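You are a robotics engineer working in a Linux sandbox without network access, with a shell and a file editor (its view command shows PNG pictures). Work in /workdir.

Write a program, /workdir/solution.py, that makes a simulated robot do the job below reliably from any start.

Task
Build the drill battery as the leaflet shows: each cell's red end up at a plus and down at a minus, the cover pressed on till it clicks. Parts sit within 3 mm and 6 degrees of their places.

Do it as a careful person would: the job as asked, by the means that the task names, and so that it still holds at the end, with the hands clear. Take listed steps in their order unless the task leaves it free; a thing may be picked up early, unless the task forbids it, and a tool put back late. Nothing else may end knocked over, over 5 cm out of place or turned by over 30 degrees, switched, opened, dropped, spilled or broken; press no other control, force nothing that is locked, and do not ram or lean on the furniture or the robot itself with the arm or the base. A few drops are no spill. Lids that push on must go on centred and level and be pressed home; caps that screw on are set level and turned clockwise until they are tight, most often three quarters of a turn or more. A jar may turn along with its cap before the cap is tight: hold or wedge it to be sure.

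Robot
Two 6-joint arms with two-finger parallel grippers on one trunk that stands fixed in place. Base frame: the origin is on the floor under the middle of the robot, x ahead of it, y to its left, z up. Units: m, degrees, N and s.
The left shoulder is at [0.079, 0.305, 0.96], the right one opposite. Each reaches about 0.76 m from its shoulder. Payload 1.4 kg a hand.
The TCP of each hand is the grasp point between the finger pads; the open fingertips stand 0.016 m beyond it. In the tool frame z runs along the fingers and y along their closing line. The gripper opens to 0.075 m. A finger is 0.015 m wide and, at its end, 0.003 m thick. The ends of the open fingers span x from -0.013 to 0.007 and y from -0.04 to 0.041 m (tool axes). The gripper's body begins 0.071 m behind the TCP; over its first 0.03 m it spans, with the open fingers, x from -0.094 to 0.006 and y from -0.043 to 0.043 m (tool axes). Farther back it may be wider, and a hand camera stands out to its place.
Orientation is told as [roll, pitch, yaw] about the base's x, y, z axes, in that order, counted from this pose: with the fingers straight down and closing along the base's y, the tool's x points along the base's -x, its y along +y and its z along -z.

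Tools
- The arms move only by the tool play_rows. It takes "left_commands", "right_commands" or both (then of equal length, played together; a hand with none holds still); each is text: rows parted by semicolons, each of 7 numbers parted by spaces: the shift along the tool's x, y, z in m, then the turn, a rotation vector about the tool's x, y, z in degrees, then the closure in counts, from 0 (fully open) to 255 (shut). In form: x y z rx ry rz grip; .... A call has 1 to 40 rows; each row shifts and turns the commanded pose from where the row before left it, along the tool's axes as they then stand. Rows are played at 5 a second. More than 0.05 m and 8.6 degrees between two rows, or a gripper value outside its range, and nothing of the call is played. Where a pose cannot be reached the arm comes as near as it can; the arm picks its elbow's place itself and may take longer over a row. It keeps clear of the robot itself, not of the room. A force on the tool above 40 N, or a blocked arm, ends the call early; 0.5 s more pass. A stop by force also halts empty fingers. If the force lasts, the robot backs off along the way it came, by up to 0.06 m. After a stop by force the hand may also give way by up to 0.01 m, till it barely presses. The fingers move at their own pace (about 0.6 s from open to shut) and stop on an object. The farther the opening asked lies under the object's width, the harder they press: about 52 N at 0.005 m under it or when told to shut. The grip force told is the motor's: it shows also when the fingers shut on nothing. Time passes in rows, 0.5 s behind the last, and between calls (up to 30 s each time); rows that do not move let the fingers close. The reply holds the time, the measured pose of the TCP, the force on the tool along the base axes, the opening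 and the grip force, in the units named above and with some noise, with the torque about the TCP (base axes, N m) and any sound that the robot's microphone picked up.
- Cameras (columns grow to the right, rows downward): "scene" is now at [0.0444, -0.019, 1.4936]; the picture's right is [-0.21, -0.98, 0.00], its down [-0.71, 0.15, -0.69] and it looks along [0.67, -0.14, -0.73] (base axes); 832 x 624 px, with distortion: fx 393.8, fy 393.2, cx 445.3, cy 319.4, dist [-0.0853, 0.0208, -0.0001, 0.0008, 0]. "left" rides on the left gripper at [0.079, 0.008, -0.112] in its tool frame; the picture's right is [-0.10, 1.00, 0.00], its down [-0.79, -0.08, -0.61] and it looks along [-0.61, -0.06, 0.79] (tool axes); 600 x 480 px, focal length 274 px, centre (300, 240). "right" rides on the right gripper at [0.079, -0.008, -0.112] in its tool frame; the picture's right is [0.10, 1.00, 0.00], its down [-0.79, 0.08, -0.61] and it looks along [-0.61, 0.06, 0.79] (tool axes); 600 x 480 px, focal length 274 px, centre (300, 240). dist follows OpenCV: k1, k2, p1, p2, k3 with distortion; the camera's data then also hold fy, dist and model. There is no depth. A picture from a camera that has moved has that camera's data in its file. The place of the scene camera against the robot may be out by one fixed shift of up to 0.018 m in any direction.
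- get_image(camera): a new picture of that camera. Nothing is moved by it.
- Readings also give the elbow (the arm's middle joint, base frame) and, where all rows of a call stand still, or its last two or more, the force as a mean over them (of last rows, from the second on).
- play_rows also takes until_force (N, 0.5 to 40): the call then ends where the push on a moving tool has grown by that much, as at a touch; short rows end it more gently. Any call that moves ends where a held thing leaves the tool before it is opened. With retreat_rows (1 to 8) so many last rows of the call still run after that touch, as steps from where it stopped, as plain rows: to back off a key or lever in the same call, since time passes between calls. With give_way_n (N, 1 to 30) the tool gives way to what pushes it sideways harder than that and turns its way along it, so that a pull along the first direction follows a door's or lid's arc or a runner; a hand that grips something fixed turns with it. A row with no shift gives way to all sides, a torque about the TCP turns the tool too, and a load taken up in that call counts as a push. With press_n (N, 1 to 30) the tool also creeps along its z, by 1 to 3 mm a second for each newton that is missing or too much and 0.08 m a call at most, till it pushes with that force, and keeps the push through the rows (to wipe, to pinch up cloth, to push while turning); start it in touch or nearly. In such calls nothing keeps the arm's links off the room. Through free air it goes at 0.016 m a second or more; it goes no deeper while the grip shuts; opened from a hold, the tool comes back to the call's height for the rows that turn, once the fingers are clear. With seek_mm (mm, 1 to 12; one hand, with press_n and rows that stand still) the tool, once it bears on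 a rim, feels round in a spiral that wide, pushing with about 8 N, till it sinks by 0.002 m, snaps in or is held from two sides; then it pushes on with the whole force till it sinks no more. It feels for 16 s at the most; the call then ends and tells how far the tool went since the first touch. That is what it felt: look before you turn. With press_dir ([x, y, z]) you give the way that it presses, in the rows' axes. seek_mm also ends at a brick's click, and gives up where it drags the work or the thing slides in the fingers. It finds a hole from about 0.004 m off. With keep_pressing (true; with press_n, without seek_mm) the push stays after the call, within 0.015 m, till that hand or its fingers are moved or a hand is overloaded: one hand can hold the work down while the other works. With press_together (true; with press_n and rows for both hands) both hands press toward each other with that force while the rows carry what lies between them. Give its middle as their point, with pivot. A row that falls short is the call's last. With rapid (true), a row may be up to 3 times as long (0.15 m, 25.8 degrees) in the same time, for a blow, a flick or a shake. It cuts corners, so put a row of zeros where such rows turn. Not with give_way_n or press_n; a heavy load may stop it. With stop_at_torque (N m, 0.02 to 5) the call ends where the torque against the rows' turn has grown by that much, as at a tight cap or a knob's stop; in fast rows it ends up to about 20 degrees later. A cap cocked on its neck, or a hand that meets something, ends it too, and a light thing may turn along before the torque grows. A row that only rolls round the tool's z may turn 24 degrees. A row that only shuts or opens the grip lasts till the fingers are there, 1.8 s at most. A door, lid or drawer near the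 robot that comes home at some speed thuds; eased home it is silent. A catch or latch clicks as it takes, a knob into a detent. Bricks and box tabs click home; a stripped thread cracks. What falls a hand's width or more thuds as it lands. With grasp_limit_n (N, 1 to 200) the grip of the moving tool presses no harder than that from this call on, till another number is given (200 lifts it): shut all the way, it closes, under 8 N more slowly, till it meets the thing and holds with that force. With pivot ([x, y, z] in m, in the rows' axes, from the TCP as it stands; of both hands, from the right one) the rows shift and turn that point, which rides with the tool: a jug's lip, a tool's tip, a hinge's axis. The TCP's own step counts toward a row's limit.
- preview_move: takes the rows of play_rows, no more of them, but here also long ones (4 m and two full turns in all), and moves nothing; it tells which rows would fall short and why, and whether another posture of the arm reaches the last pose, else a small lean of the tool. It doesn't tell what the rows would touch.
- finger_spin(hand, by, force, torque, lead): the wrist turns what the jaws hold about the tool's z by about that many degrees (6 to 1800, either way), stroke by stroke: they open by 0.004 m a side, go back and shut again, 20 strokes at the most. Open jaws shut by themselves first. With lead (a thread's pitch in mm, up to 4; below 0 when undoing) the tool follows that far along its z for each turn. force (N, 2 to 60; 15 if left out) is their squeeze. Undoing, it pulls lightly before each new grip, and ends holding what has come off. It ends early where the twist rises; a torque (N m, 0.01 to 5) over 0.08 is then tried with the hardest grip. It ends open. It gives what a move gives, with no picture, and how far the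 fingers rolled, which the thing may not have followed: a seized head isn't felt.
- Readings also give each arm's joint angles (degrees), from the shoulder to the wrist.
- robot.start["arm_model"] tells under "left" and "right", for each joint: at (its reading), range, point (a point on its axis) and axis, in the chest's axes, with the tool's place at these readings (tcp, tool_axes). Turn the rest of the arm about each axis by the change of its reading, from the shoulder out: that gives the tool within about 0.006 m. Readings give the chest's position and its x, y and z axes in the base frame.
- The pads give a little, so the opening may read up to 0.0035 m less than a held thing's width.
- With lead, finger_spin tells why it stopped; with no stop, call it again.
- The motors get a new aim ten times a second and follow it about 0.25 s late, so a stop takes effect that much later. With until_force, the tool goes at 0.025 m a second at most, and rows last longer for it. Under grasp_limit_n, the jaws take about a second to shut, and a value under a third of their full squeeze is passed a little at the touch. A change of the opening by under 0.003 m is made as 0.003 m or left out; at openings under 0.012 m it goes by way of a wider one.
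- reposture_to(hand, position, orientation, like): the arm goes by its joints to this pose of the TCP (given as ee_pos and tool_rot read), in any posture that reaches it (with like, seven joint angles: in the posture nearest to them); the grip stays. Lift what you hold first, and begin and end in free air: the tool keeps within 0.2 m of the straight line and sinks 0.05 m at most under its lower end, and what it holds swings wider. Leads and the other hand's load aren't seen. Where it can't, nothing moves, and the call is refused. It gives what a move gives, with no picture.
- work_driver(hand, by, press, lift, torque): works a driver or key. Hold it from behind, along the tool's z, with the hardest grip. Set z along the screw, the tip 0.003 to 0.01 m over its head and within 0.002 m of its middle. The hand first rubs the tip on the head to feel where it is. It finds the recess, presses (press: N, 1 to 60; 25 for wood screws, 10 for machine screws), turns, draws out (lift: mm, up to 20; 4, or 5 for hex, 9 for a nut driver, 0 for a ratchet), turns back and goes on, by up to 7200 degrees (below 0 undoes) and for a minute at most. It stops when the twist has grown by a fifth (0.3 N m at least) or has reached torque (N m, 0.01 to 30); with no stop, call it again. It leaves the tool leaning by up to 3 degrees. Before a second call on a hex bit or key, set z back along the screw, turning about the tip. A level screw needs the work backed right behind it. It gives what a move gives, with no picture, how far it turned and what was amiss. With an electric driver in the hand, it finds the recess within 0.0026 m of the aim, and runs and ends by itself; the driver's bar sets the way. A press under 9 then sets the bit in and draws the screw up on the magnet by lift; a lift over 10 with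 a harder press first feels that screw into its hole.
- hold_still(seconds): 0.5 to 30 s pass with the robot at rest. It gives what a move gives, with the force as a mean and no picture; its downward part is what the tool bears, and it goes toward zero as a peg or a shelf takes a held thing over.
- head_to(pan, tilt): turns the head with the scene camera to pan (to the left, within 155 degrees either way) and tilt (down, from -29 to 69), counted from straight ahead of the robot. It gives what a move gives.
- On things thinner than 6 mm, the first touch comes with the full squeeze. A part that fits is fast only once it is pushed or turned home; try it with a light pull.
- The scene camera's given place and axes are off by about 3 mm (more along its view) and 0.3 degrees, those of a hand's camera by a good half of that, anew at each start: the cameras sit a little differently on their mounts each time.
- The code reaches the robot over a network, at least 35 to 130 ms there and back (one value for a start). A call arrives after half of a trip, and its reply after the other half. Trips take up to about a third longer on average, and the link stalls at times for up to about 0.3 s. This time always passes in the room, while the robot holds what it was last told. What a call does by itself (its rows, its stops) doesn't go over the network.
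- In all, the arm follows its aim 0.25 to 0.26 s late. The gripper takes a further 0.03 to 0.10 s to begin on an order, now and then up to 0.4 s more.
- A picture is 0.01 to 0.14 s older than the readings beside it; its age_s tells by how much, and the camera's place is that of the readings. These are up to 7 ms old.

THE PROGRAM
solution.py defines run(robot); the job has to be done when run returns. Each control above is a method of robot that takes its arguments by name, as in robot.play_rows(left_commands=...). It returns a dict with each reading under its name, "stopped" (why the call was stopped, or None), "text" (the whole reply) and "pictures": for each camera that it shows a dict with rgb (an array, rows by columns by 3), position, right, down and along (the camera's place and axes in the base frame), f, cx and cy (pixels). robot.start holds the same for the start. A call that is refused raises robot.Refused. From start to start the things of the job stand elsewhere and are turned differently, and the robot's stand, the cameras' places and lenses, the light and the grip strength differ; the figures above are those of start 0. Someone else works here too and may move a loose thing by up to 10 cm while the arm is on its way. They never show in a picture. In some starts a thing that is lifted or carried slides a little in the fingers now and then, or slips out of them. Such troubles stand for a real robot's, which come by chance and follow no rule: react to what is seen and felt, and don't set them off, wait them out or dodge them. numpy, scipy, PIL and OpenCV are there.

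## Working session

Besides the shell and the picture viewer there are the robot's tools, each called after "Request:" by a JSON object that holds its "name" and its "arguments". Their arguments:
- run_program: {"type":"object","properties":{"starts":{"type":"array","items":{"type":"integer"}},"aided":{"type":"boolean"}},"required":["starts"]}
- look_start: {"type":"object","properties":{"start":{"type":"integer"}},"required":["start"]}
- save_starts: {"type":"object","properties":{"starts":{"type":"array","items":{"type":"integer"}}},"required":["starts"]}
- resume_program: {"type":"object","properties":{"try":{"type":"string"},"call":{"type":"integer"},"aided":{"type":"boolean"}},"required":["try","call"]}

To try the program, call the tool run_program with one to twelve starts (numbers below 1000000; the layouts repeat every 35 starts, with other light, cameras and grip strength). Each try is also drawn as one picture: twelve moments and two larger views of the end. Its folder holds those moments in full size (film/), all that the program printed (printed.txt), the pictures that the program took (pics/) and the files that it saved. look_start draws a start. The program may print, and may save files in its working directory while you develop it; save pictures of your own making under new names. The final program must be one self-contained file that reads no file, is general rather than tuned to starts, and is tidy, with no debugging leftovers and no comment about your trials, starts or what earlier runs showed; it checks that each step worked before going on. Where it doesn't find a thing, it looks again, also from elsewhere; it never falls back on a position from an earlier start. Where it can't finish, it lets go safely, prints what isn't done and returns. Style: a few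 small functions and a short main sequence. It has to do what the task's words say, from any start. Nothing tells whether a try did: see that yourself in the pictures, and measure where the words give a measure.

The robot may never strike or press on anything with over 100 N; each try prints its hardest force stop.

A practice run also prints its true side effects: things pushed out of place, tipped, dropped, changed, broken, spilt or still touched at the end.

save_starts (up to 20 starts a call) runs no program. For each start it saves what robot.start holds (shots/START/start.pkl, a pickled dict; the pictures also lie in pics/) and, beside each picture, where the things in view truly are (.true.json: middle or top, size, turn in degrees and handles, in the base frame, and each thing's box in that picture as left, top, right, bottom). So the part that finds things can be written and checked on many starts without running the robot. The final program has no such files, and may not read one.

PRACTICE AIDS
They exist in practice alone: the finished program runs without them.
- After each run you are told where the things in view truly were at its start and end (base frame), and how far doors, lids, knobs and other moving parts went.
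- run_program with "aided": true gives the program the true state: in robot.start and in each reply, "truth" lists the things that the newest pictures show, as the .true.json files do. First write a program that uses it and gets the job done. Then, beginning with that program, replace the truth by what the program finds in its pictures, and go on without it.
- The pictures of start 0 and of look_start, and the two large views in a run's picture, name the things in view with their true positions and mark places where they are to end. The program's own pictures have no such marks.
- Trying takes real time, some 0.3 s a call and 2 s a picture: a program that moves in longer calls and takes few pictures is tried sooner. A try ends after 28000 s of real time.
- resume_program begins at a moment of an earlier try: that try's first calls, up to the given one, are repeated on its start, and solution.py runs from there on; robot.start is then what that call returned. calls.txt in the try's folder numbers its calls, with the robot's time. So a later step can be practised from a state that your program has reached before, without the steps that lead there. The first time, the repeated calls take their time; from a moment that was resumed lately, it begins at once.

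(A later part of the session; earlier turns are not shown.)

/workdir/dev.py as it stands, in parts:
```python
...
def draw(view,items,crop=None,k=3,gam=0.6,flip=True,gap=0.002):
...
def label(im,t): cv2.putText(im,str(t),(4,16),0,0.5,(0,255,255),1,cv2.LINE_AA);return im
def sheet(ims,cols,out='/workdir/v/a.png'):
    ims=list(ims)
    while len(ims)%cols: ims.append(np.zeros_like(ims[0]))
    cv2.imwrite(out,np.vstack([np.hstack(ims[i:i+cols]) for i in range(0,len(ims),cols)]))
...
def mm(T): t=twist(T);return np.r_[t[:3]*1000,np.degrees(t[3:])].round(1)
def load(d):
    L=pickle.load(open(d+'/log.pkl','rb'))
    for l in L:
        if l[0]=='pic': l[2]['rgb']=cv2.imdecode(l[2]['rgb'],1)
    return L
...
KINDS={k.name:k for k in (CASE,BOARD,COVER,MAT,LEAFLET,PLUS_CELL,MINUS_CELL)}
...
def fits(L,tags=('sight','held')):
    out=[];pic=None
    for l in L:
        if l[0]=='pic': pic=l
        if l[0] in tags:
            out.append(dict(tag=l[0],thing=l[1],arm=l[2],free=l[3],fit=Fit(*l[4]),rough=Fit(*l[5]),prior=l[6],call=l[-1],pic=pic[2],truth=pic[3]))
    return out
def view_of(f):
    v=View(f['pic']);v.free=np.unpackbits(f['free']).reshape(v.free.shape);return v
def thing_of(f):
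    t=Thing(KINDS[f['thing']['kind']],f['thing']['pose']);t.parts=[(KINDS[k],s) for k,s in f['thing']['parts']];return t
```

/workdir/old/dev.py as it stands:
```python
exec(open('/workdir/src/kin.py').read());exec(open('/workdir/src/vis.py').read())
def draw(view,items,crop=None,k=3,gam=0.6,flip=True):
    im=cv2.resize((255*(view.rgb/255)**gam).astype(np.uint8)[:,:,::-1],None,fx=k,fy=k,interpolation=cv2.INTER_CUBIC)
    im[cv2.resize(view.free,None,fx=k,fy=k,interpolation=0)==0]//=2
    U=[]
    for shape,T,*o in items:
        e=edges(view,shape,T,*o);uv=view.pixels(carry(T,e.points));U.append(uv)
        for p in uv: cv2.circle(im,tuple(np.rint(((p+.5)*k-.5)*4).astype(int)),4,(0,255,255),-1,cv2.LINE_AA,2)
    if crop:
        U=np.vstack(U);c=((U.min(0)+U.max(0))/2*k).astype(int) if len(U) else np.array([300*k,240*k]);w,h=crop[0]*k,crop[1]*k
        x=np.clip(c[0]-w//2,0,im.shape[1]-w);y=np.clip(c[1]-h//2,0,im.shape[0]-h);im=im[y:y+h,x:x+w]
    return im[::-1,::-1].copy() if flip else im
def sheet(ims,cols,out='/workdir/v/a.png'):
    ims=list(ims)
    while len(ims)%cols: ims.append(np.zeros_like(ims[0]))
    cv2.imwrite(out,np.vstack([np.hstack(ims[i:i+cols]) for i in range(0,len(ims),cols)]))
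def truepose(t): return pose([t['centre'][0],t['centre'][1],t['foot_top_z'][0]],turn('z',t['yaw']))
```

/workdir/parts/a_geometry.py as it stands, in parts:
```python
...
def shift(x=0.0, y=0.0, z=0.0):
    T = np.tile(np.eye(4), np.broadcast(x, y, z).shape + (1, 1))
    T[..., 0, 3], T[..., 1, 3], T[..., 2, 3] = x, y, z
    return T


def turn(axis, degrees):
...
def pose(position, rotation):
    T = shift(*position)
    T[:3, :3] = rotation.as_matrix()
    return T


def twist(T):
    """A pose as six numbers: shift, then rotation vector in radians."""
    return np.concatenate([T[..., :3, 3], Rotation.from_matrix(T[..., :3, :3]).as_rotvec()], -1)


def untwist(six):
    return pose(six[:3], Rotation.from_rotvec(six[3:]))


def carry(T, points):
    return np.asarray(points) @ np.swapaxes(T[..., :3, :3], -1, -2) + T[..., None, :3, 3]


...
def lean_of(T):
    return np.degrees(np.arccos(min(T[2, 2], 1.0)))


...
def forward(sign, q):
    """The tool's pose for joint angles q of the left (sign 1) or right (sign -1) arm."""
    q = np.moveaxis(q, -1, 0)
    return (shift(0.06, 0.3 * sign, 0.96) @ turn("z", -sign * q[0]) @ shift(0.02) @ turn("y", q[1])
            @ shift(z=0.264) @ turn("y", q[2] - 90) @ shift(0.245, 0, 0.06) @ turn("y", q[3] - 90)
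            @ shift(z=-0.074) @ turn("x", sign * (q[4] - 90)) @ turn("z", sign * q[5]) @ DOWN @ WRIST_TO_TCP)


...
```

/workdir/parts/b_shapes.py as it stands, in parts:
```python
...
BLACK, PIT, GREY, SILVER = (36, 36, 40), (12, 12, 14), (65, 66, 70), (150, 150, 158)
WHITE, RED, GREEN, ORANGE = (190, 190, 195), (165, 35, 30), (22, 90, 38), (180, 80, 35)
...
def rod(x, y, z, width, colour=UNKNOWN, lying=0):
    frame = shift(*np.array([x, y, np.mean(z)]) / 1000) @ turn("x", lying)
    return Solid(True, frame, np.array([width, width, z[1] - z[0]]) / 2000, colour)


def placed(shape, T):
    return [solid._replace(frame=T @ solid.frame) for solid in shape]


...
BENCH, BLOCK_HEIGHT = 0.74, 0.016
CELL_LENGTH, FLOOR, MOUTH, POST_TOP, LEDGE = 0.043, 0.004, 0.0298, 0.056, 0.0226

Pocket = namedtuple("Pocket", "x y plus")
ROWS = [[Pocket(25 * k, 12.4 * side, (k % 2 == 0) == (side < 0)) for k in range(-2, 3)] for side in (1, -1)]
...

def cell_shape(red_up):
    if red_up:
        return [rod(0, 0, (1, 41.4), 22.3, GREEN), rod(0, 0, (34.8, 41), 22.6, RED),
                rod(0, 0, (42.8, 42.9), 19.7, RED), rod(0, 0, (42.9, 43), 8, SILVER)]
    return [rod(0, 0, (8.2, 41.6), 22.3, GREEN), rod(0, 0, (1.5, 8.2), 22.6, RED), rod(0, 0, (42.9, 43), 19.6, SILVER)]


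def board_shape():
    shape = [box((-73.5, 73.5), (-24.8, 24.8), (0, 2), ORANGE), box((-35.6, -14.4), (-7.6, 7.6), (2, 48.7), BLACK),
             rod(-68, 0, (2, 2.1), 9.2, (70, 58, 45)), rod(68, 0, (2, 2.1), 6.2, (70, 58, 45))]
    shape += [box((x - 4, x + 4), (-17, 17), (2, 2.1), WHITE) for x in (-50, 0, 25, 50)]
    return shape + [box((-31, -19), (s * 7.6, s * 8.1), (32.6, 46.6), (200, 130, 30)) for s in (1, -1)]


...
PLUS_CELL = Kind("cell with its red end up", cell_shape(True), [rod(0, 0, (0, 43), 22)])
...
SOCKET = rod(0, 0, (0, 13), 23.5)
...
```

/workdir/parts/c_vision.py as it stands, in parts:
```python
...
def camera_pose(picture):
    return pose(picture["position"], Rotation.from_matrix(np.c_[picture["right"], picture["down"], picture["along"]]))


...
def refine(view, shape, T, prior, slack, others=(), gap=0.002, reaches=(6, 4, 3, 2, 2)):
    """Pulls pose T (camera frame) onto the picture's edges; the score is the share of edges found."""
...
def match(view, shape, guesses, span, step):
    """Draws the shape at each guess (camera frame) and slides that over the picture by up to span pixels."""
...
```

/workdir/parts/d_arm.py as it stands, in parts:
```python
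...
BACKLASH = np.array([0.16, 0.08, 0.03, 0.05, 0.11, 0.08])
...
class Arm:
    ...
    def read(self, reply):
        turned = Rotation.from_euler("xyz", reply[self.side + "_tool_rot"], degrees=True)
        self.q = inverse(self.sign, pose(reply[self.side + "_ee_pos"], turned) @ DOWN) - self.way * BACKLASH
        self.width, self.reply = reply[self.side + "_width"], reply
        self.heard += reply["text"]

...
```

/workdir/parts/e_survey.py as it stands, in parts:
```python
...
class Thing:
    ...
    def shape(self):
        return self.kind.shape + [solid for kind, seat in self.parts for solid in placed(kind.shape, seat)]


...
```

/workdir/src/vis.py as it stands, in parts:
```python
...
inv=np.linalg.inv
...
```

View /workdir/v/a.png

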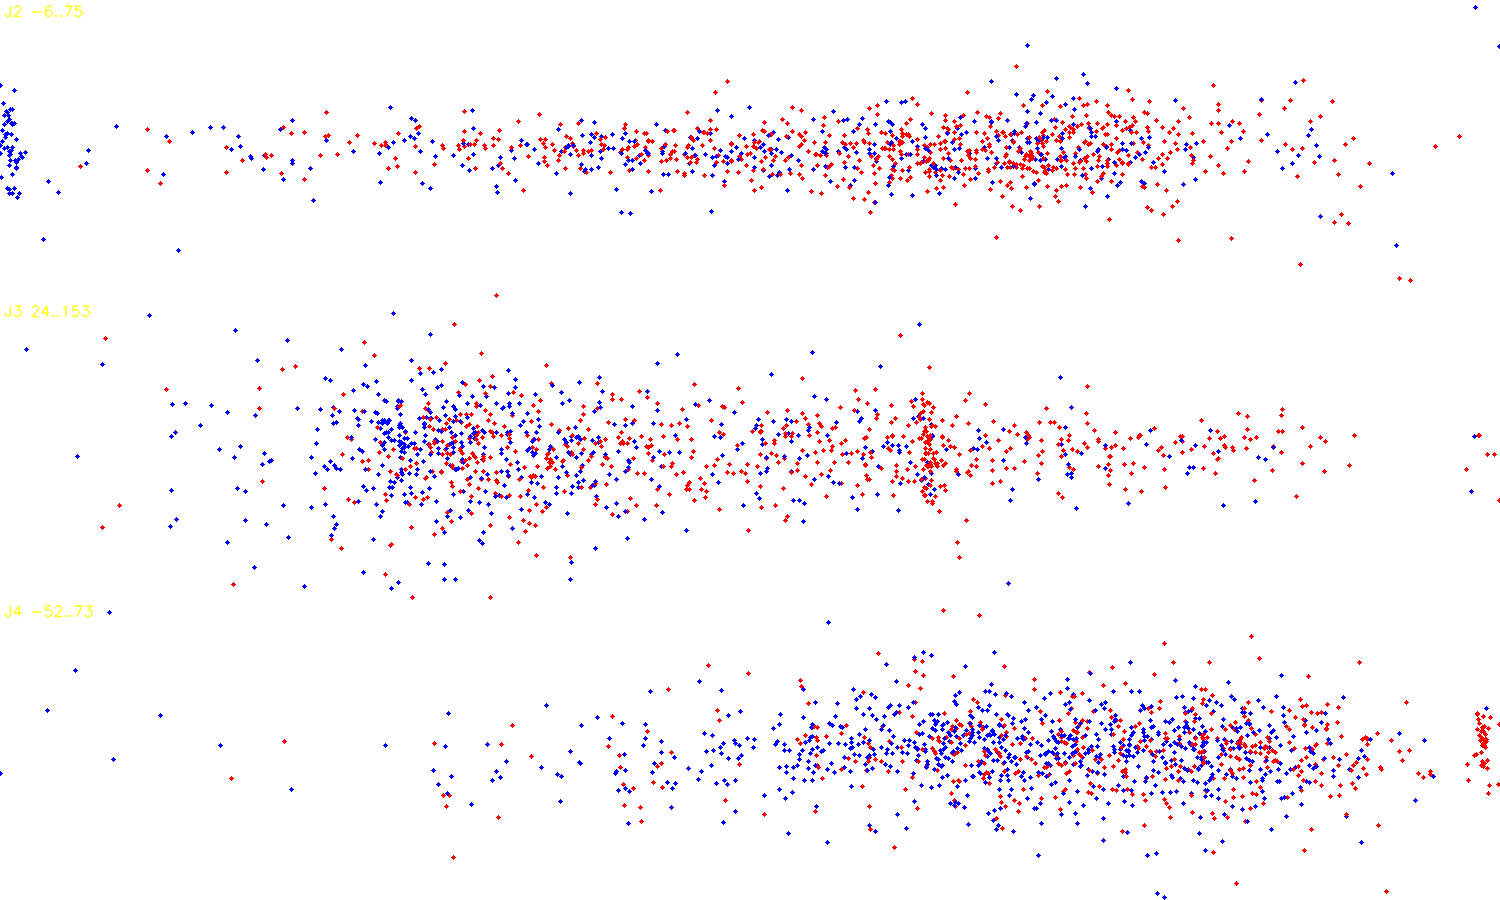

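```bash
cd /workdir && cat > t31.py <<'EOF'
from dev import *
np.set_printoptions(precision=2,suppress=True,linewidth=200)
for r in sys.argv[1:]:
    L=pickle.load(open(r+'/log.pkl','rb'))
    last={};D={'left':[],'right':[]};way={'left':np.zeros(6),'right':np.zeros(6)}
    for l in L:
        if l[0]=='follow': way[l[1]]=np.where(l[5]!=0,l[5],way[l[1]])
        if l[0]=='play': last[l[1]]=(l[2],l[-1])
        if l[0]=='pic' and l[1] in last and last[l[1]][1]==l[-1]-1:
            s=1 if l[1]=='left' else -1
            D[l[1]].append((forward(s,last[l[1]][0]+way[l[1]]*BACKLASH),camera_pose(l[2])))
    for s in D:
        if len(D[s])<20: continue
        T,C=(np.array(c) for c in zip(*D[s]));M=inv(T[0])@C[0]
        f=lambda p:(twist(inv(shift(*p[:3])@T@M@untwist(p[3:]))@C)*[1e3,1e3,1e3,57,57,57])
        p=least_squares(lambda p:f(p).ravel(),np.zeros(9),loss='soft_l1',f_scale=0.2).x
        print(r[9:],s,'base',p[:3]*1e3,'mount',(M@untwist(p[3:]))[:3,3]*1e3,'rms',f(p).std(0),'max',np.abs(f(p)).max(0))
EOF
python t31.py runs/016_start{0,1,9,18}
```

```text
start0 left base [ 0.36  1.34 -0.14] mount [  78.97    7.65 -112.36] rms [0.21 0.2  0.18 0.05 0.04 0.03] max [0.58 1.02 0.55 0.1  0.16 0.11]
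start0 right base [ 0.93  0.21 -1.  ] mount [  78.92   -7.69 -112.5 ] rms [0.21 0.18 0.2  0.05 0.04 0.04] max [1.02 0.57 0.9  0.25 0.16 0.08]
start1 left base [-1.11  0.54 -0.4 ] mount [  78.78    7.81 -112.57] rms [0.17 0.22 0.19 0.05 0.04 0.04] max [0.41 1.03 0.55 0.2  0.12 0.1 ]
start1 right base [ 0.07  0.87 -0.95] mount [  79.01   -7.74 -112.57] rms [0.19 0.21 0.2  0.05 0.05 0.04] max [0.48 1.36 0.72 0.15 0.12 0.15]
start9 left base [ 0.03 -1.33 -0.29] mount [  78.89    7.71 -112.54] rms [0.2  0.17 0.17 0.04 0.04 0.04] max [0.82 0.51 0.51 0.13 0.13 0.13]
start9 right base [-0.74 -0.42 -0.88] mount [  79.03   -7.77 -112.38] rms [0.17 0.15 0.22 0.04 0.04 0.03] max [0.49 0.41 1.06 0.1  0.16 0.09]
start18 left base [-0.27 -1.55 -0.47] mount [  78.88    7.76 -112.68] rms [0.19 0.19 0.17 0.05 0.05 0.04] max [0.57 0.99 0.53 0.26 0.18 0.24]
start18 right base [-1.02 -0.38 -1.05] mount [  79.01   -7.73 -112.39] rms [0.18 0.17 0.19 0.04 0.04 0.03] max [0.43 0.47 0.57 0.14 0.09 0.08]
```

```bash
cd /workdir && cat > t32.py <<'EOF'
from dev import *
np.set_printoptions(precision=2,suppress=True,linewidth=220)
rows=pickle.load(open('v/leads.pkl','rb'))
A={k:np.array([x[k] for x in rows]) for k in('q','way','slid','lead','step','g','run','call','s')}
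drag=np.array([0.58,1.1,1.1,1.33,1.1,0.93])+np.outer(np.sin(np.radians(A['q'][:,1])),[0,.9,0,0,0,0])
R=A['lead']-A['way']*drag
for r in np.unique(A['run']):
    m=A['run']==r
    for j in range(6): R[m,j]-=np.median(R[m&A['slid'][:,j],j])
sd=lambda x:1.48*np.median(np.abs(x-np.median(x)))
for j in(1,2,3,4):
    I=np.flatnonzero(A['slid'][:,j]);a,b=I[:-1],I[1:];d=np.abs(A['q'][a]-A['q'][b])[:,:4].max(1)
    for name,m in(('near same',(d<8)&(A['way'][a,j]==A['way'][b,j])),('near opp',(d<8)&(A['way'][a,j]!=A['way'][b,j])),('far',d>=8)):
        m&=A['run'][a]==A['run'][b];x,y=R[a[m],j].clip(-1,1),R[b[m],j].clip(-1,1)
        print('J',j+1,name,m.sum(),'corr %.2f sd %.2f diff sd %.2f'%(np.corrcoef(x,y)[0,1],sd(y),sd(y-x)))
m=A['slid'][:,1:4].all(1)&(A['way'][:,1:4]==[1,1,-1]).all(1)
print(m.sum(),np.corrcoef(R[m,1:4].clip(-1,1).T))
E=[]
for q,r,s in zip(A['q'][m],R[m],A['s'][m]):
    r=r*[0,1,1,1,0,0];d=(forward(s,q-r)-forward(s,q))[:3,3]*1000;E.append((np.hypot(*d[:2])*np.sign(d[0]),d[2]))
E=np.array(E);print(sd(E[:,0]),sd(E[:,1]),np.median(E,0))
EOF
python t32.py
```

```text
J 2 near same 378 corr 0.49 sd 0.22 diff sd 0.25
J 2 near opp 235 corr 0.00 sd 0.26 diff sd 0.41
J 2 far 493 corr 0.06 sd 0.29 diff sd 0.39
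J 3 near same 385 corr 0.36 sd 0.29 diff sd 0.44
J 3 near opp 333 corr 0.18 sd 0.45 diff sd 0.57
J 3 far 492 corr 0.21 sd 0.35 diff sd 0.46
J 4 near same 498 corr 0.35 sd 0.34 diff sd 0.41
J 4 near opp 347 corr 0.12 sd 0.42 diff sd 0.54
J 4 far 472 corr 0.14 sd 0.31 diff sd 0.41
J 5 near same 151 corr 0.65 sd 0.25 diff sd 0.20
J 5 near opp 256 corr 0.26 sd 0.17 diff sd 0.28
J 5 far 303 corr 0.06 sd 0.22 diff sd 0.31
490 [[ 1.   -0.64  0.57]
 [-0.64  1.   -0.7 ]
 [ 0.57 -0.7   1.  ]]
1.2666967431417697 1.2546632446116934 [-0.1   0.32]
```

```bash
cd /workdir && mkdir -p old/v16 && cp parts/*.py old/v16/ && cat > t33.py <<'EOF'
from dev import *
import random
np.set_printoptions(precision=2,suppress=True,linewidth=220)
FLIP=shift(z=CELL_LENGTH)@turn('x',180)
def variant(k):
    if k==0: return cell_shape(True),cell_shape(False)
    if k==1: s=[rod(0,0,(1.4,41.4),22.3,GREEN),rod(0,0,(34.8,41),22.6,RED),rod(0,0,(42.8,42.9),19.7,RED),rod(0,0,(42.9,43),8,SILVER),rod(0,0,(0,0.1),19.6,SILVER)]
    if k==2: s=[rod(0,0,(1.4,41.4),22.3,GREEN),rod(0,0,(34.8,41),22.6,RED),rod(0,0,(41.4,42.9),19.7,RED),rod(0,0,(42.9,43),8,SILVER),rod(0,0,(0,1.4),19.6,SILVER)]
    if k==3: s=[rod(0,0,(1.4,34.8),22.3,GREEN),rod(0,0,(34.8,41.4),22.6,RED),rod(0,0,(41.4,42.9),19.7,RED),rod(0,0,(42.9,43),8,SILVER),rod(0,0,(0,0.1),19.6,SILVER)]
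    if k==4: s=[rod(0,0,(1.4,34.8),22.3,GREEN),rod(0,0,(34.8,41.4),22.6,RED),rod(0,0,(42.8,42.9),19.7,RED),rod(0,0,(42.9,43),8,SILVER),rod(0,0,(0,0.1),19.6,SILVER)]
    return s,placed(s,FLIP)
if __name__=='__main__':
  R={}
  for r in sys.argv[1:]:
    F=fits(load(r))
    for i,f in enumerate(F):
        if 'cell' not in f['thing']['kind'] or i%3: continue
        up='end up' in f['thing']['kind'];v=view_of(f)
        g=F[i+1] if i+1<len(F) and F[i+1]['call']==f['call'] else None
        others=placed(thing_of(g).shape(),g['fit'].pose) if g else []
        for k in range(5):
            sh=variant(k)[not up]+[SOCKET]*(f['tag']=='sight')
            a=refine(v,sh,f['fit'].pose,f['fit'].pose,(0.01,0.01,0.01,0.005,0.005,0.001),others,0.001)
            if k==0: b=a
            R.setdefault((f['tag'],up,k),[]).append((a.score,1000*(norm(a.pose[:3,3])-norm(b.pose[:3,3]))))
  for k in sorted(R):
    A=np.array(R[k]);print(k,len(A),'score',np.percentile(A[:,0],[0,5,25,50,90]),'depth vs old',np.percentile(A[:,1],[5,50,95]))
EOF
python t33.py runs/016_start{0,1,4,6,7,13}
```

```text
('held', False, 0) 79 score [0.18 0.36 0.47 0.52 0.62] depth vs old [0. 0. 0.]
('held', False, 1) 79 score [0.19 0.3  0.39 0.46 0.57] depth vs old [-0.62  0.05  0.23]
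('held', False, 2) 79 score [0.21 0.26 0.33 0.39 0.5 ] depth vs old [-5.36  0.07  0.37]
('held', False, 3) 79 score [0.18 0.36 0.47 0.52 0.62] depth vs old [-0.07 -0.02  0.03]
('held', False, 4) 79 score [0.18 0.36 0.47 0.52 0.62] depth vs old [-0.08 -0.01  0.01]
('held', True, 0) 97 score [0.29 0.35 0.4  0.46 0.6 ] depth vs old [0. 0. 0.]
('held', True, 1) 97 score [0.29 0.35 0.4  0.45 0.6 ] depth vs old [-0.89 -0.25  0.11]
('held', True, 2) 97 score [0.26 0.31 0.37 0.39 0.49] depth vs old [-2.96 -0.01  2.24]
('held', True, 3) 97 score [0.34 0.41 0.46 0.49 0.62] depth vs old [-0.7  -0.25  1.41]
('held', True, 4) 97 score [0.35 0.4  0.46 0.5  0.62] depth vs old [-0.85 -0.45  1.42]
('sight', False, 0) 21 score [0.49 0.52 0.56 0.69 0.78] depth vs old [0. 0. 0.]
('sight', False, 1) 21 score [0.49 0.52 0.55 0.69 0.78] depth vs old [-0.06  0.    0.1 ]
('sight', False, 2) 21 score [0.46 0.47 0.53 0.57 0.64] depth vs old [-2.12 -0.53  1.84]
('sight', False, 3) 21 score [0.49 0.52 0.56 0.69 0.78] depth vs old [-0. -0.  0.]
('sight', False, 4) 21 score [0.49 0.52 0.56 0.69 0.78] depth vs old [-0. -0.  0.]
('sight', True, 0) 23 score [0.49 0.59 0.68 0.72 0.76] depth vs old [0. 0. 0.]
('sight', True, 1) 23 score [0.49 0.59 0.68 0.72 0.76] depth vs old [-0.04 -0.    0.02]
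('sight', True, 2) 23 score [0.39 0.48 0.57 0.6  0.66] depth vs old [-0.02  0.38  0.52]
('sight', True, 3) 23 score [0.53 0.6  0.63 0.64 0.73] depth vs old [-0.68 -0.25  0.53]
('sight', True, 4) 23 score [0.53 0.6  0.63 0.64 0.74] depth vs old [-0.85 -0.46  0.5 ]
```

```bash
cd /workdir && python - <<'EOF'
import re
p='parts/b_shapes.py';s=open(p).read()
a=s.index('def cell_shape');b=s.index('def board_shape')
s=s[:a]+'''def cell_shape():
    return [rod(0, 0, (0, 0.1), 19.6, SILVER), rod(0, 0, (1.4, 34.8), 22.4, GREEN), rod(0, 0, (34.8, 41.4), 22.7, RED),
            rod(0, 0, (42.8, 42.9), 19.7, RED), rod(0, 0, (42.9, 43), 8, SILVER)]


'''+s[b:]
s=s.replace('cell_shape(True)','cell_shape()').replace('cell_shape(False)','placed(cell_shape(), FLIP)')
s=s.replace('''Pocket = namedtuple''','''CENTRE = shift(z=CELL_LENGTH / 2)
FLIP = CENTRE @ turn("x", 180) @ inv(CENTRE)

Pocket = namedtuple''').replace("0.056, 0.0226\n\nCENTRE","0.056, 0.0226\nCENTRE")
open(p,'w').write(s)
EOF
cat > t34.py <<'EOF'
from dev import *
np.set_printoptions(precision=2,suppress=True,linewidth=220)
n=np.arange(100);ATT=turn('z',137.5*n)@turn('y',np.degrees(np.arccos(1-(n+0.5)/50)))
def general(view,shape,prior,span,others):
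    rough=match(view,shape,prior@CENTRE@ATT@inv(CENTRE),span,2)[:5]
    F=[refine(view,shape,r.pose,r.pose,(0.02,0.02,0.02,0.3,0.3,0.001),others,0.001,(6,6,4,3,2,2)) for r in rough]
    return max(F,key=lambda f:f.score),rough[0].score
if __name__=='__main__':
  ims=[]
  for r in sys.argv[1:]:
    F=fits(load(r))
    for i,f in enumerate(F):
        if 'cell' not in f['thing']['kind']: continue
        v=view_of(f);c=carry(f['thing']['pose'] if f['tag']=='sight' else v.pose@f['fit'].pose,[(0,0,.0215)])[0]
        tr=min([t for t in f['truth'] if t['name'].endswith('cell')],key=lambda t:norm(np.array(t['centre'])-c))
        odd=5<tr['tilt']<175
        if not odd and i%9: continue
        kind=KINDS[f['thing']['kind']]
        g=F[i+1] if i+1<len(F) and F[i+1]['call']==f['call'] else None
        others=placed(thing_of(g).shape(),g['fit'].pose) if g else []
        sh=kind.shape+[SOCKET]*(f['tag']=='sight')
        a=refine(v,sh,f['rough'].pose,f['prior'],(0.02,0.02,0.02,0.005,0.005,0.001),others,0.001)
        t=time.time();b,rs=general(v,kind.shape,f['prior'],40 if f['tag']=='sight' else 12,others);t=time.time()-t
        up=inv(f['prior'])@b.pose;lean=lean_of(up)
        print(r[9:],f['call'],f['tag'],kind.name[-4:],'ODD' if odd else '   ','true %3d'%(tr['tilt'] if kind is PLUS_CELL else 180-tr['tilt']),'tight %.2f %.2f'%(f['rough'].score,a.score),'general %.2f %.2f lean %5.1f'%(rs,b.score,lean),mm(inv(a.pose@CENTRE)@b.pose@CENTRE)[:3],'%.1fs'%t)
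        if odd and len(ims)<12 and (i%2==0 or f['call']<112): ims.append(label(draw(v,[(kind.shape,b.pose)],(106,106),3,gap=0.001),f['call']))
  sheet(ims,4)
EOF
python t34.py runs/016_start{3,17,10} > v/o.txt; grep ODD v/o.txt | cut -c1-130; grep -v ODD v/o.txt | awk '{print $3,$4,$9,$12,$14}' | sort -k3 | awk 'NR<=22' | paste - -
```

```text
start3 109 sight d up ODD true  90 tight 0.47 0.08 general 0.80 0.80 lean  90.4 [-20.2  -5.5   6.4] 0.8s
start3 115 sight d up ODD true  90 tight 0.42 0.08 general 0.80 0.77 lean  89.9 [-6.2 -8.9 -7.2] 0.8s
start3 121 sight d up ODD true  90 tight 0.46 0.10 general 0.73 0.19 lean   6.8 [-9.4 -0.7  5.4] 0.8s
start3 127 sight d up ODD true  90 tight 0.48 0.17 general 0.80 0.72 lean  92.8 [  3.8   3.  -19.5] 0.8s
start3 133 sight d up ODD true  90 tight 0.39 0.05 general 0.77 0.72 lean  90.9 [-11.3   2.2  -4.9] 0.8s
start3 139 sight d up ODD true  90 tight 0.41 0.09 general 0.79 0.74 lean  91.0 [-8.3 13.7 -0.7] 0.8s
start3 145 sight d up ODD true  90 tight 0.49 0.10 general 0.79 0.84 lean  90.5 [-19.3   0.3   4.3] 0.7s
start17 79 sight down ODD true  22 tight 0.62 0.18 general 0.89 0.64 lean  17.4 [-2.   3.9  0.9] 0.8s
start17 85 sight down ODD true  22 tight 0.60 0.18 general 0.75 0.64 lean  23.3 [4.5 4.7 2.4] 0.8s
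start17 91 sight down ODD true  22 tight 0.60 0.45 general 0.86 0.73 lean  16.7 [-4.8  1.2  2.9] 0.7s
start17 93 sight down ODD true  22 tight 0.59 0.36 general 0.84 0.63 lean  18.8 [-0.5  0.7 -0.9] 0.8s
start17 97 held down ODD true  22 tight 0.67 0.35 general 0.82 0.64 lean  22.3 [ 1.9 -0.1 -2.3] 0.6s
start17 99 held down ODD true  23 tight 0.65 0.26 general 0.76 0.53 lean  20.7 [ 1.2 -0.2 -1.5] 0.8s
start17 101 held down ODD true  23 tight 0.64 0.26 general 0.74 0.52 lean  20.1 [ 2.3 -0.3 -2.7] 0.8s
start17 103 held down ODD true  23 tight 0.63 0.25 general 0.73 0.56 lean  21.0 [ 5.3 -0.  -5.2] 0.8s
start17 107 held down ODD true  23 tight 0.62 0.28 general 0.72 0.53 lean  25.9 [ 5.9 -0.6 -6.4] 0.8s
held down 0.43 0.46 1.0	sight down 0.51 0.41 0.8
held down 0.57 0.58 0.5	held down 0.57 0.58 0.7
sight down 0.59 0.32 0.6	held d 0.65 0.62 lean
sight d 0.71 0.79 lean	held d 0.75 0.71 leanTraceback (most recent call last):
  File "/workdir/t34.py", line 15, in <module>
    tr=min([t for t in f['truth'] if t['name'].endswith('cell')],key=lambda t:norm(np.array(t['centre'])-c))
ValueError: min() iterable argument is empty
```

View /workdir/v/a.png

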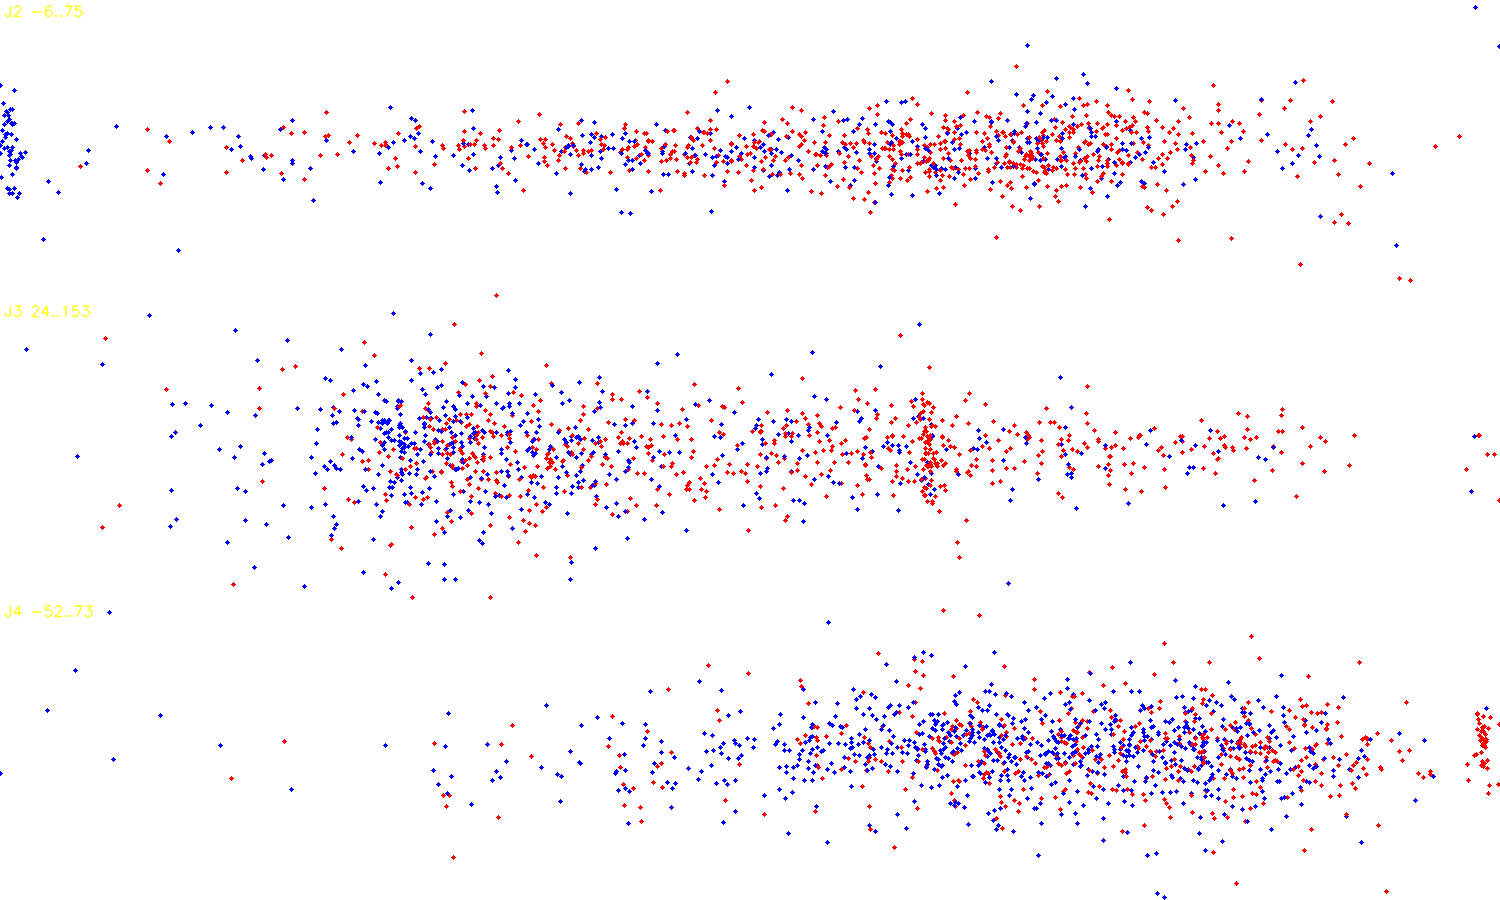

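```bash
cd /workdir && sed -i "s/        tr=min(\[t for t in f\['truth'\] if t\['name'\].endswith('cell')\],/        tr=min([t for t in f['truth'] if t['name'].endswith('cell')]+[dict(centre=[9,9,9],tilt=0)],/; s/kind.name\[-4:\]/kind.name.split()[-1]/; s/if not odd and i%9/if not odd and i%5/" t34.py && python t34.py runs/016_start{3,10,0} > v/o.txt; grep ODD v/o.txt | grep -v "^start3" | cut -c1-130; grep -v ODD v/o.txt | awk '$13>4 || $9<0.3' | cut -c1-120; grep -vc ODD v/o.txt
```

```text
start10 563 sight down ODD true  74 tight 0.52 0.02 general 0.77 0.72 lean  70.0 [ 4.6 -3.4 -2.1] 0.7s
start10 575 sight down ODD true  74 tight 0.53 0.17 general 0.63 0.63 lean  72.7 [ 27.7   4.7 -15.5] 0.7s
start10 587 sight down ODD true  74 tight 0.55 0.12 general 0.82 0.66 lean  72.4 [-6.7 -2.1 -2.2] 0.7s
start10 599 sight down ODD true  74 tight 0.49 0.11 general 0.65 0.27 lean  45.4 [ 8.5  5.5 -0.8] 0.7s
start10 611 sight down ODD true  74 tight 0.55 0.18 general 0.74 0.60 lean  72.9 [ 11.7   4.5 -17.2] 0.7s
start10 623 sight down ODD true  90 tight 0.68 0.17 general 0.82 0.58 lean  89.1 [  3.7   1.7 -14. ] 0.7s
start10 635 sight down ODD true  74 tight 0.52 0.04 general 0.75 0.79 lean  73.1 [ 6.1 -5.1 -4.4] 0.7s
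start10 647 sight down ODD true  90 tight 0.62 0.10 general 0.78 0.49 lean  89.5 [  7.2  -1.8 -11.4] 0.7s
start0 312 held up ODD true   6 tight 0.68 0.36 general 0.68 0.50 lean   4.7 [-5.8  0.7  4.2] 0.9s
start0 315 held up ODD true   7 tight 0.69 0.36 general 0.68 0.49 lean   4.6 [-6.   0.6  4.3] 0.9s
start0 317 held up ODD true   6 tight 0.66 0.37 general 0.66 0.49 lean   5.0 [0.3 0.  1.3] 0.9s
start0 321 held up ODD true   6 tight 0.67 0.37 general 0.66 0.51 lean   5.0 [-0.8  0.1  1.9] 0.9s
start0 324 held up ODD true   6 tight 0.67 0.39 general 0.66 0.50 lean   4.9 [0.4 0.  1.2] 0.9s
start0 327 held up ODD true   6 tight 0.53 0.41 general 0.65 0.52 lean   5.4 [0.9 0.  1.1] 0.9s
start0 332 held up ODD true   6 tight 0.61 0.40 general 0.65 0.52 lean   4.8 [0.3 0.  1.2] 0.9s
start0 335 held up ODD true   6 tight 0.61 0.40 general 0.65 0.52 lean   4.8 [0.8 0.  1. ] 0.9s
start0 337 held up ODD true   6 tight 0.58 0.41 general 0.65 0.53 lean   5.0 [1.6 0.  0.6] 0.8s
start0 339 held up ODD true   6 tight 0.59 0.41 general 0.65 0.52 lean   4.7 [1.3 0.  0.7] 0.9s
start0 345 held up ODD true   6 tight 0.58 0.41 general 0.65 0.53 lean   5.0 [2.5 0.1 0.2] 0.9s
start0 349 held up ODD true   6 tight 0.56 0.40 general 0.65 0.51 lean   5.7 [2.4 0.  0.5] 0.8s
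start0 361 held up ODD true   6 tight 0.61 0.41 general 0.64 0.52 lean   4.3 [1.1 0.  0.7] 0.9s
start3 43 held down     true   1 tight 0.67 0.39 general 0.62 0.40 lean   0.8 [ 1.1  0.1 -1.6] 0.7s
start3 55 held up     true   0 tight 0.78 0.54 general 0.69 0.56 lean   1.1 [ 0.  -0.  -0.3] 0.6s
start3 61 held up     true   1 tight 0.74 0.45 general 0.72 0.45 lean   0.9 [ 0.7  0.1 -0.4] 0.7s
start3 79 held down     true   0 tight 0.79 0.54 general 0.70 0.54 lean   0.3 [ 0.1  0.  -0.1] 0.8s
start10 44 held down     true   0 tight 0.72 0.43 general 0.62 0.43 lean   0.3 [-0.1  0.   0.1] 0.7s
start10 63 sight up     true   0 tight 0.71 0.52 general 0.78 0.54 lean   0.6 [-0.1  0.1  0.2] 0.7s
start10 80 held up     true   1 tight 0.71 0.47 general 0.72 0.48 lean   1.1 [ 1.   0.  -0.5] 0.8s
start10 95 held up     true   1 tight 0.65 0.49 general 0.67 0.51 lean   1.9 [ 2.2 -0.  -1.2] 0.8s
start10 109 held up     true   1 tight 0.66 0.47 general 0.69 0.47 lean   1.1 [ 1.  -0.  -0.5] 0.7s
start10 126 held up     true   1 tight 0.69 0.47 general 0.71 0.48 lean   0.6 [ 0.4 -0.  -0.1] 0.7s
start10 138 held up     true   1 tight 0.71 0.47 general 0.70 0.48 lean   0.5 [ 0.3  0.  -0. ] 0.7s
start10 151 held up     true   1 tight 0.72 0.49 general 0.70 0.50 lean   0.7 [ 0.5  0.  -0.2] 0.8s
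start10 166 held up     true   1 tight 0.73 0.46 general 0.72 0.47 lean   0.6 [-0.6  0.   0.7] 0.8s
start10 181 held up     true   1 tight 0.67 0.43 general 0.70 0.44 lean   2.1 [ 1.9 -0.2 -0.8] 0.7s
start10 192 held up     true   1 tight 0.67 0.44 general 0.71 0.45 lean   2.7 [ 2.2 -0.3 -0.9] 0.7s
start10 204 held up     true   2 tight 0.68 0.43 general 0.70 0.44 lean   0.5 [-0.6  0.1  0.6] 0.7s
start10 217 held up     true   1 tight 0.68 0.43 general 0.70 0.43 lean   2.9 [ 2.7 -0.3 -1.2] 0.8s
start10 230 held up     true   1 tight 0.68 0.42 general 0.70 0.43 lean   1.0 [ 0.5 -0.1 -0.1] 0.7s
start10 247 held up     true   1 tight 0.78 0.44 general 0.72 0.48 lean   1.4 [-0.1  0.1  0.5] 0.6s
start10 267 held up     true   0 tight 0.69 0.47 general 0.68 0.47 lean   0.0 [ 0. -0. -0.] 0.8s
start10 285 held down     true   1 tight 0.80 0.56 general 0.70 0.57 lean   2.4 [ 0.4 -0.1 -0.2] 0.8s
start10 296 held down     true   1 tight 0.67 0.42 general 0.67 0.43 lean   0.6 [ 0.1 -0.  -0. ] 0.8s
start10 337 held up     true   0 tight 0.69 0.53 general 0.72 0.52 lean   0.7 [ 0.9  0.  -0.3] 0.8s
start10 345 sight down     true   0 tight 0.87 0.59 general 0.78 0.41 lean   1.8 [ 3.4 -0.2 -2.6] 0.7s
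start10 366 held down     true   1 tight 0.77 0.55 general 0.75 0.60 lean   4.6 [ 2.7  0.1 -2.2] 0.8s
start10 385 held down     true   0 tight 0.67 0.43 general 0.66 0.45 lean   0.8 [ 0.4  0.1 -0.4] 0.8s
start10 397 held up     true   3 tight 0.82 0.51 general 0.79 0.56 lean   1.2 [-1.7  0.1  0.6] 0.6s
start10 404 held up     true   0 tight 0.71 0.47 general 0.71 0.47 lean   0.2 [ 0.2  0.  -0.1] 0.8s
start10 421 held up     true   1 tight 0.67 0.42 general 0.69 0.43 lean   0.7 [-0.5 -0.   0. ] 0.8s
start10 443 held up     true   1 tight 0.68 0.43 general 0.69 0.47 lean  10.7 [ 6.7  0.7 -6. ] 0.8s
start10 461 held up     true   2 tight 0.68 0.43 general 0.70 0.44 lean   0.2 [-0.1 -0.1  0. ] 0.8s
start10 494 held down     true   1 tight 0.75 0.50 general 0.68 0.50 lean   0.5 [ 0.  0. -0.] 0.8s
start10 503 sight up     true   0 tight 0.77 0.63 general 0.84 0.63 lean   1.0 [-0.4  0.3  0.3] 0.7s
start10 535 held up     true   2 tight 0.78 0.51 general 0.77 0.51 lean   0.3 [ 0.2 -0.  -0.1] 0.6s
start10 541 held up     true   1 tight 0.61 0.42 general 0.64 0.44 lean   3.2 [ 4.4  0.1 -1.1] 0.9s
start10 554 held up     true   1 tight 0.59 0.40 general 0.63 0.39 lean   1.7 [ 1.2 -0.5 -0.2] 0.9s
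start0 43 held down     true   1 tight 0.65 0.53 general 0.61 0.58 lean   2.2 [ 3.   0.2 -3.4] 0.8s
start0 55 held up     true   2 tight 0.77 0.62 general 0.69 0.65 lean   1.1 [ 0.5  0.1 -0.5] 0.6s
start0 61 held up     true   2 tight 0.75 0.54 general 0.70 0.55 lean   0.4 [-0.   0.   0.1] 0.8s
start0 76 sight down     true   0 tight 0.87 0.72 general 0.74 0.50 lean   2.4 [ 3.6 -0.2 -2.3] 0.8s
start0 90 held down     true   1 tight 0.66 0.46 general 0.72 0.46 lean   0.5 [-0.2 -0.1  0.2] 0.7s
start0 102 held up     true   2 tight 0.82 0.68 general 0.75 0.71 lean   1.0 [ 0.5  0.  -0.5] 0.6s
start0 108 held up     true   1 tight 0.74 0.63 general 0.73 0.65 lean   0.2 [-0. -0.  0.] 0.8s
start0 118 held up     true   1 tight 0.68 0.66 general 0.73 0.67 lean   0.9 [ 0.6  0.1 -0.2] 0.8s
start0 131 held down     true   3 tight 0.81 0.70 general 0.74 0.75 lean   1.4 [-0.  -0.1 -0. ] 0.6s
start0 137 held down     true   1 tight 0.64 0.56 general 0.67 0.56 lean   0.1 [-0.1 -0.   0. ] 0.8s
start0 154 sight up     true   0 tight 0.83 0.75 general 0.77 0.62 lean   0.1 [-0.1  0.   0. ] 0.8s
start0 168 held up     true   1 tight 0.55 0.49 general 0.61 0.49 lean   0.2 [-0.1  0.  -0. ] 0.8s
start0 178 held up     true   1 tight 0.54 0.47 general 0.60 0.47 lean   0.7 [ 0.8 -0.1 -0.1] 0.8s
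start0 194 held up     true   1 tight 0.56 0.45 general 0.58 0.45 lean   0.6 [ 0.1  0.  -0.1] 0.8s
start0 208 held up     true   2 tight 0.55 0.44 general 0.58 0.47 lean   7.0 [-0.  -0.  -1.5] 0.8s
start0 227 sight down     true   0 tight 0.88 0.84 general 0.76 0.51 lean   3.3 [ 6.3 -0.1 -2.8] 0.7s
start0 245 held down     true   0 tight 0.55 0.36 general 0.58 0.27 lean  68.4 [-0.4 -5.1 -5.5] 0.8s
start0 257 held down     true   0 tight 0.57 0.37 general 0.58 0.37 lean   0.4 [-0.4 -0.   0.3] 0.8s
start0 267 held down     true   0 tight 0.63 0.41 general 0.59 0.42 lean   0.2 [-0.1 -0.   0.1] 0.8s
start0 279 held down     true   0 tight 0.67 0.44 general 0.62 0.46 lean   1.4 [ 1.2  0.  -0.9] 0.8s
start0 306 held up     true   3 tight 0.73 0.46 general 0.73 0.50 lean   1.5 [-1.4  0.1  1. ] 0.9s
start0 363 held up     true   5 tight 0.60 0.42 general 0.65 0.51 lean   4.0 [0.4 0.  0.9] 0.9s
start0 377 held up     true   5 tight 0.62 0.44 general 0.65 0.53 lean   3.6 [1.7 0.  0.1] 0.9s
start0 388 sight down     true   0 tight 0.89 0.71 general 0.78 0.46 lean   1.7 [ 0.3 -0.  -0.4] 0.8s
start0 398 held down     true   1 tight 0.80 0.62 general 0.71 0.64 lean   0.1 [-0.  0.  0.] 0.9s
start0 430 held up     true   0 tight 0.57 0.46 general 0.57 0.47 lean   0.6 [ 0.1  0.  -0.2] 0.9s
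start0 448 held up     true   1 tight 0.55 0.48 general 0.56 0.57 lean   4.1 [ 4.4 -0.1 -2.5] 0.9s
start0 462 held up     true   0 tight 0.57 0.47 general 0.57 0.47 lean   0.1 [ 0. -0. -0.] 0.9s
64
```

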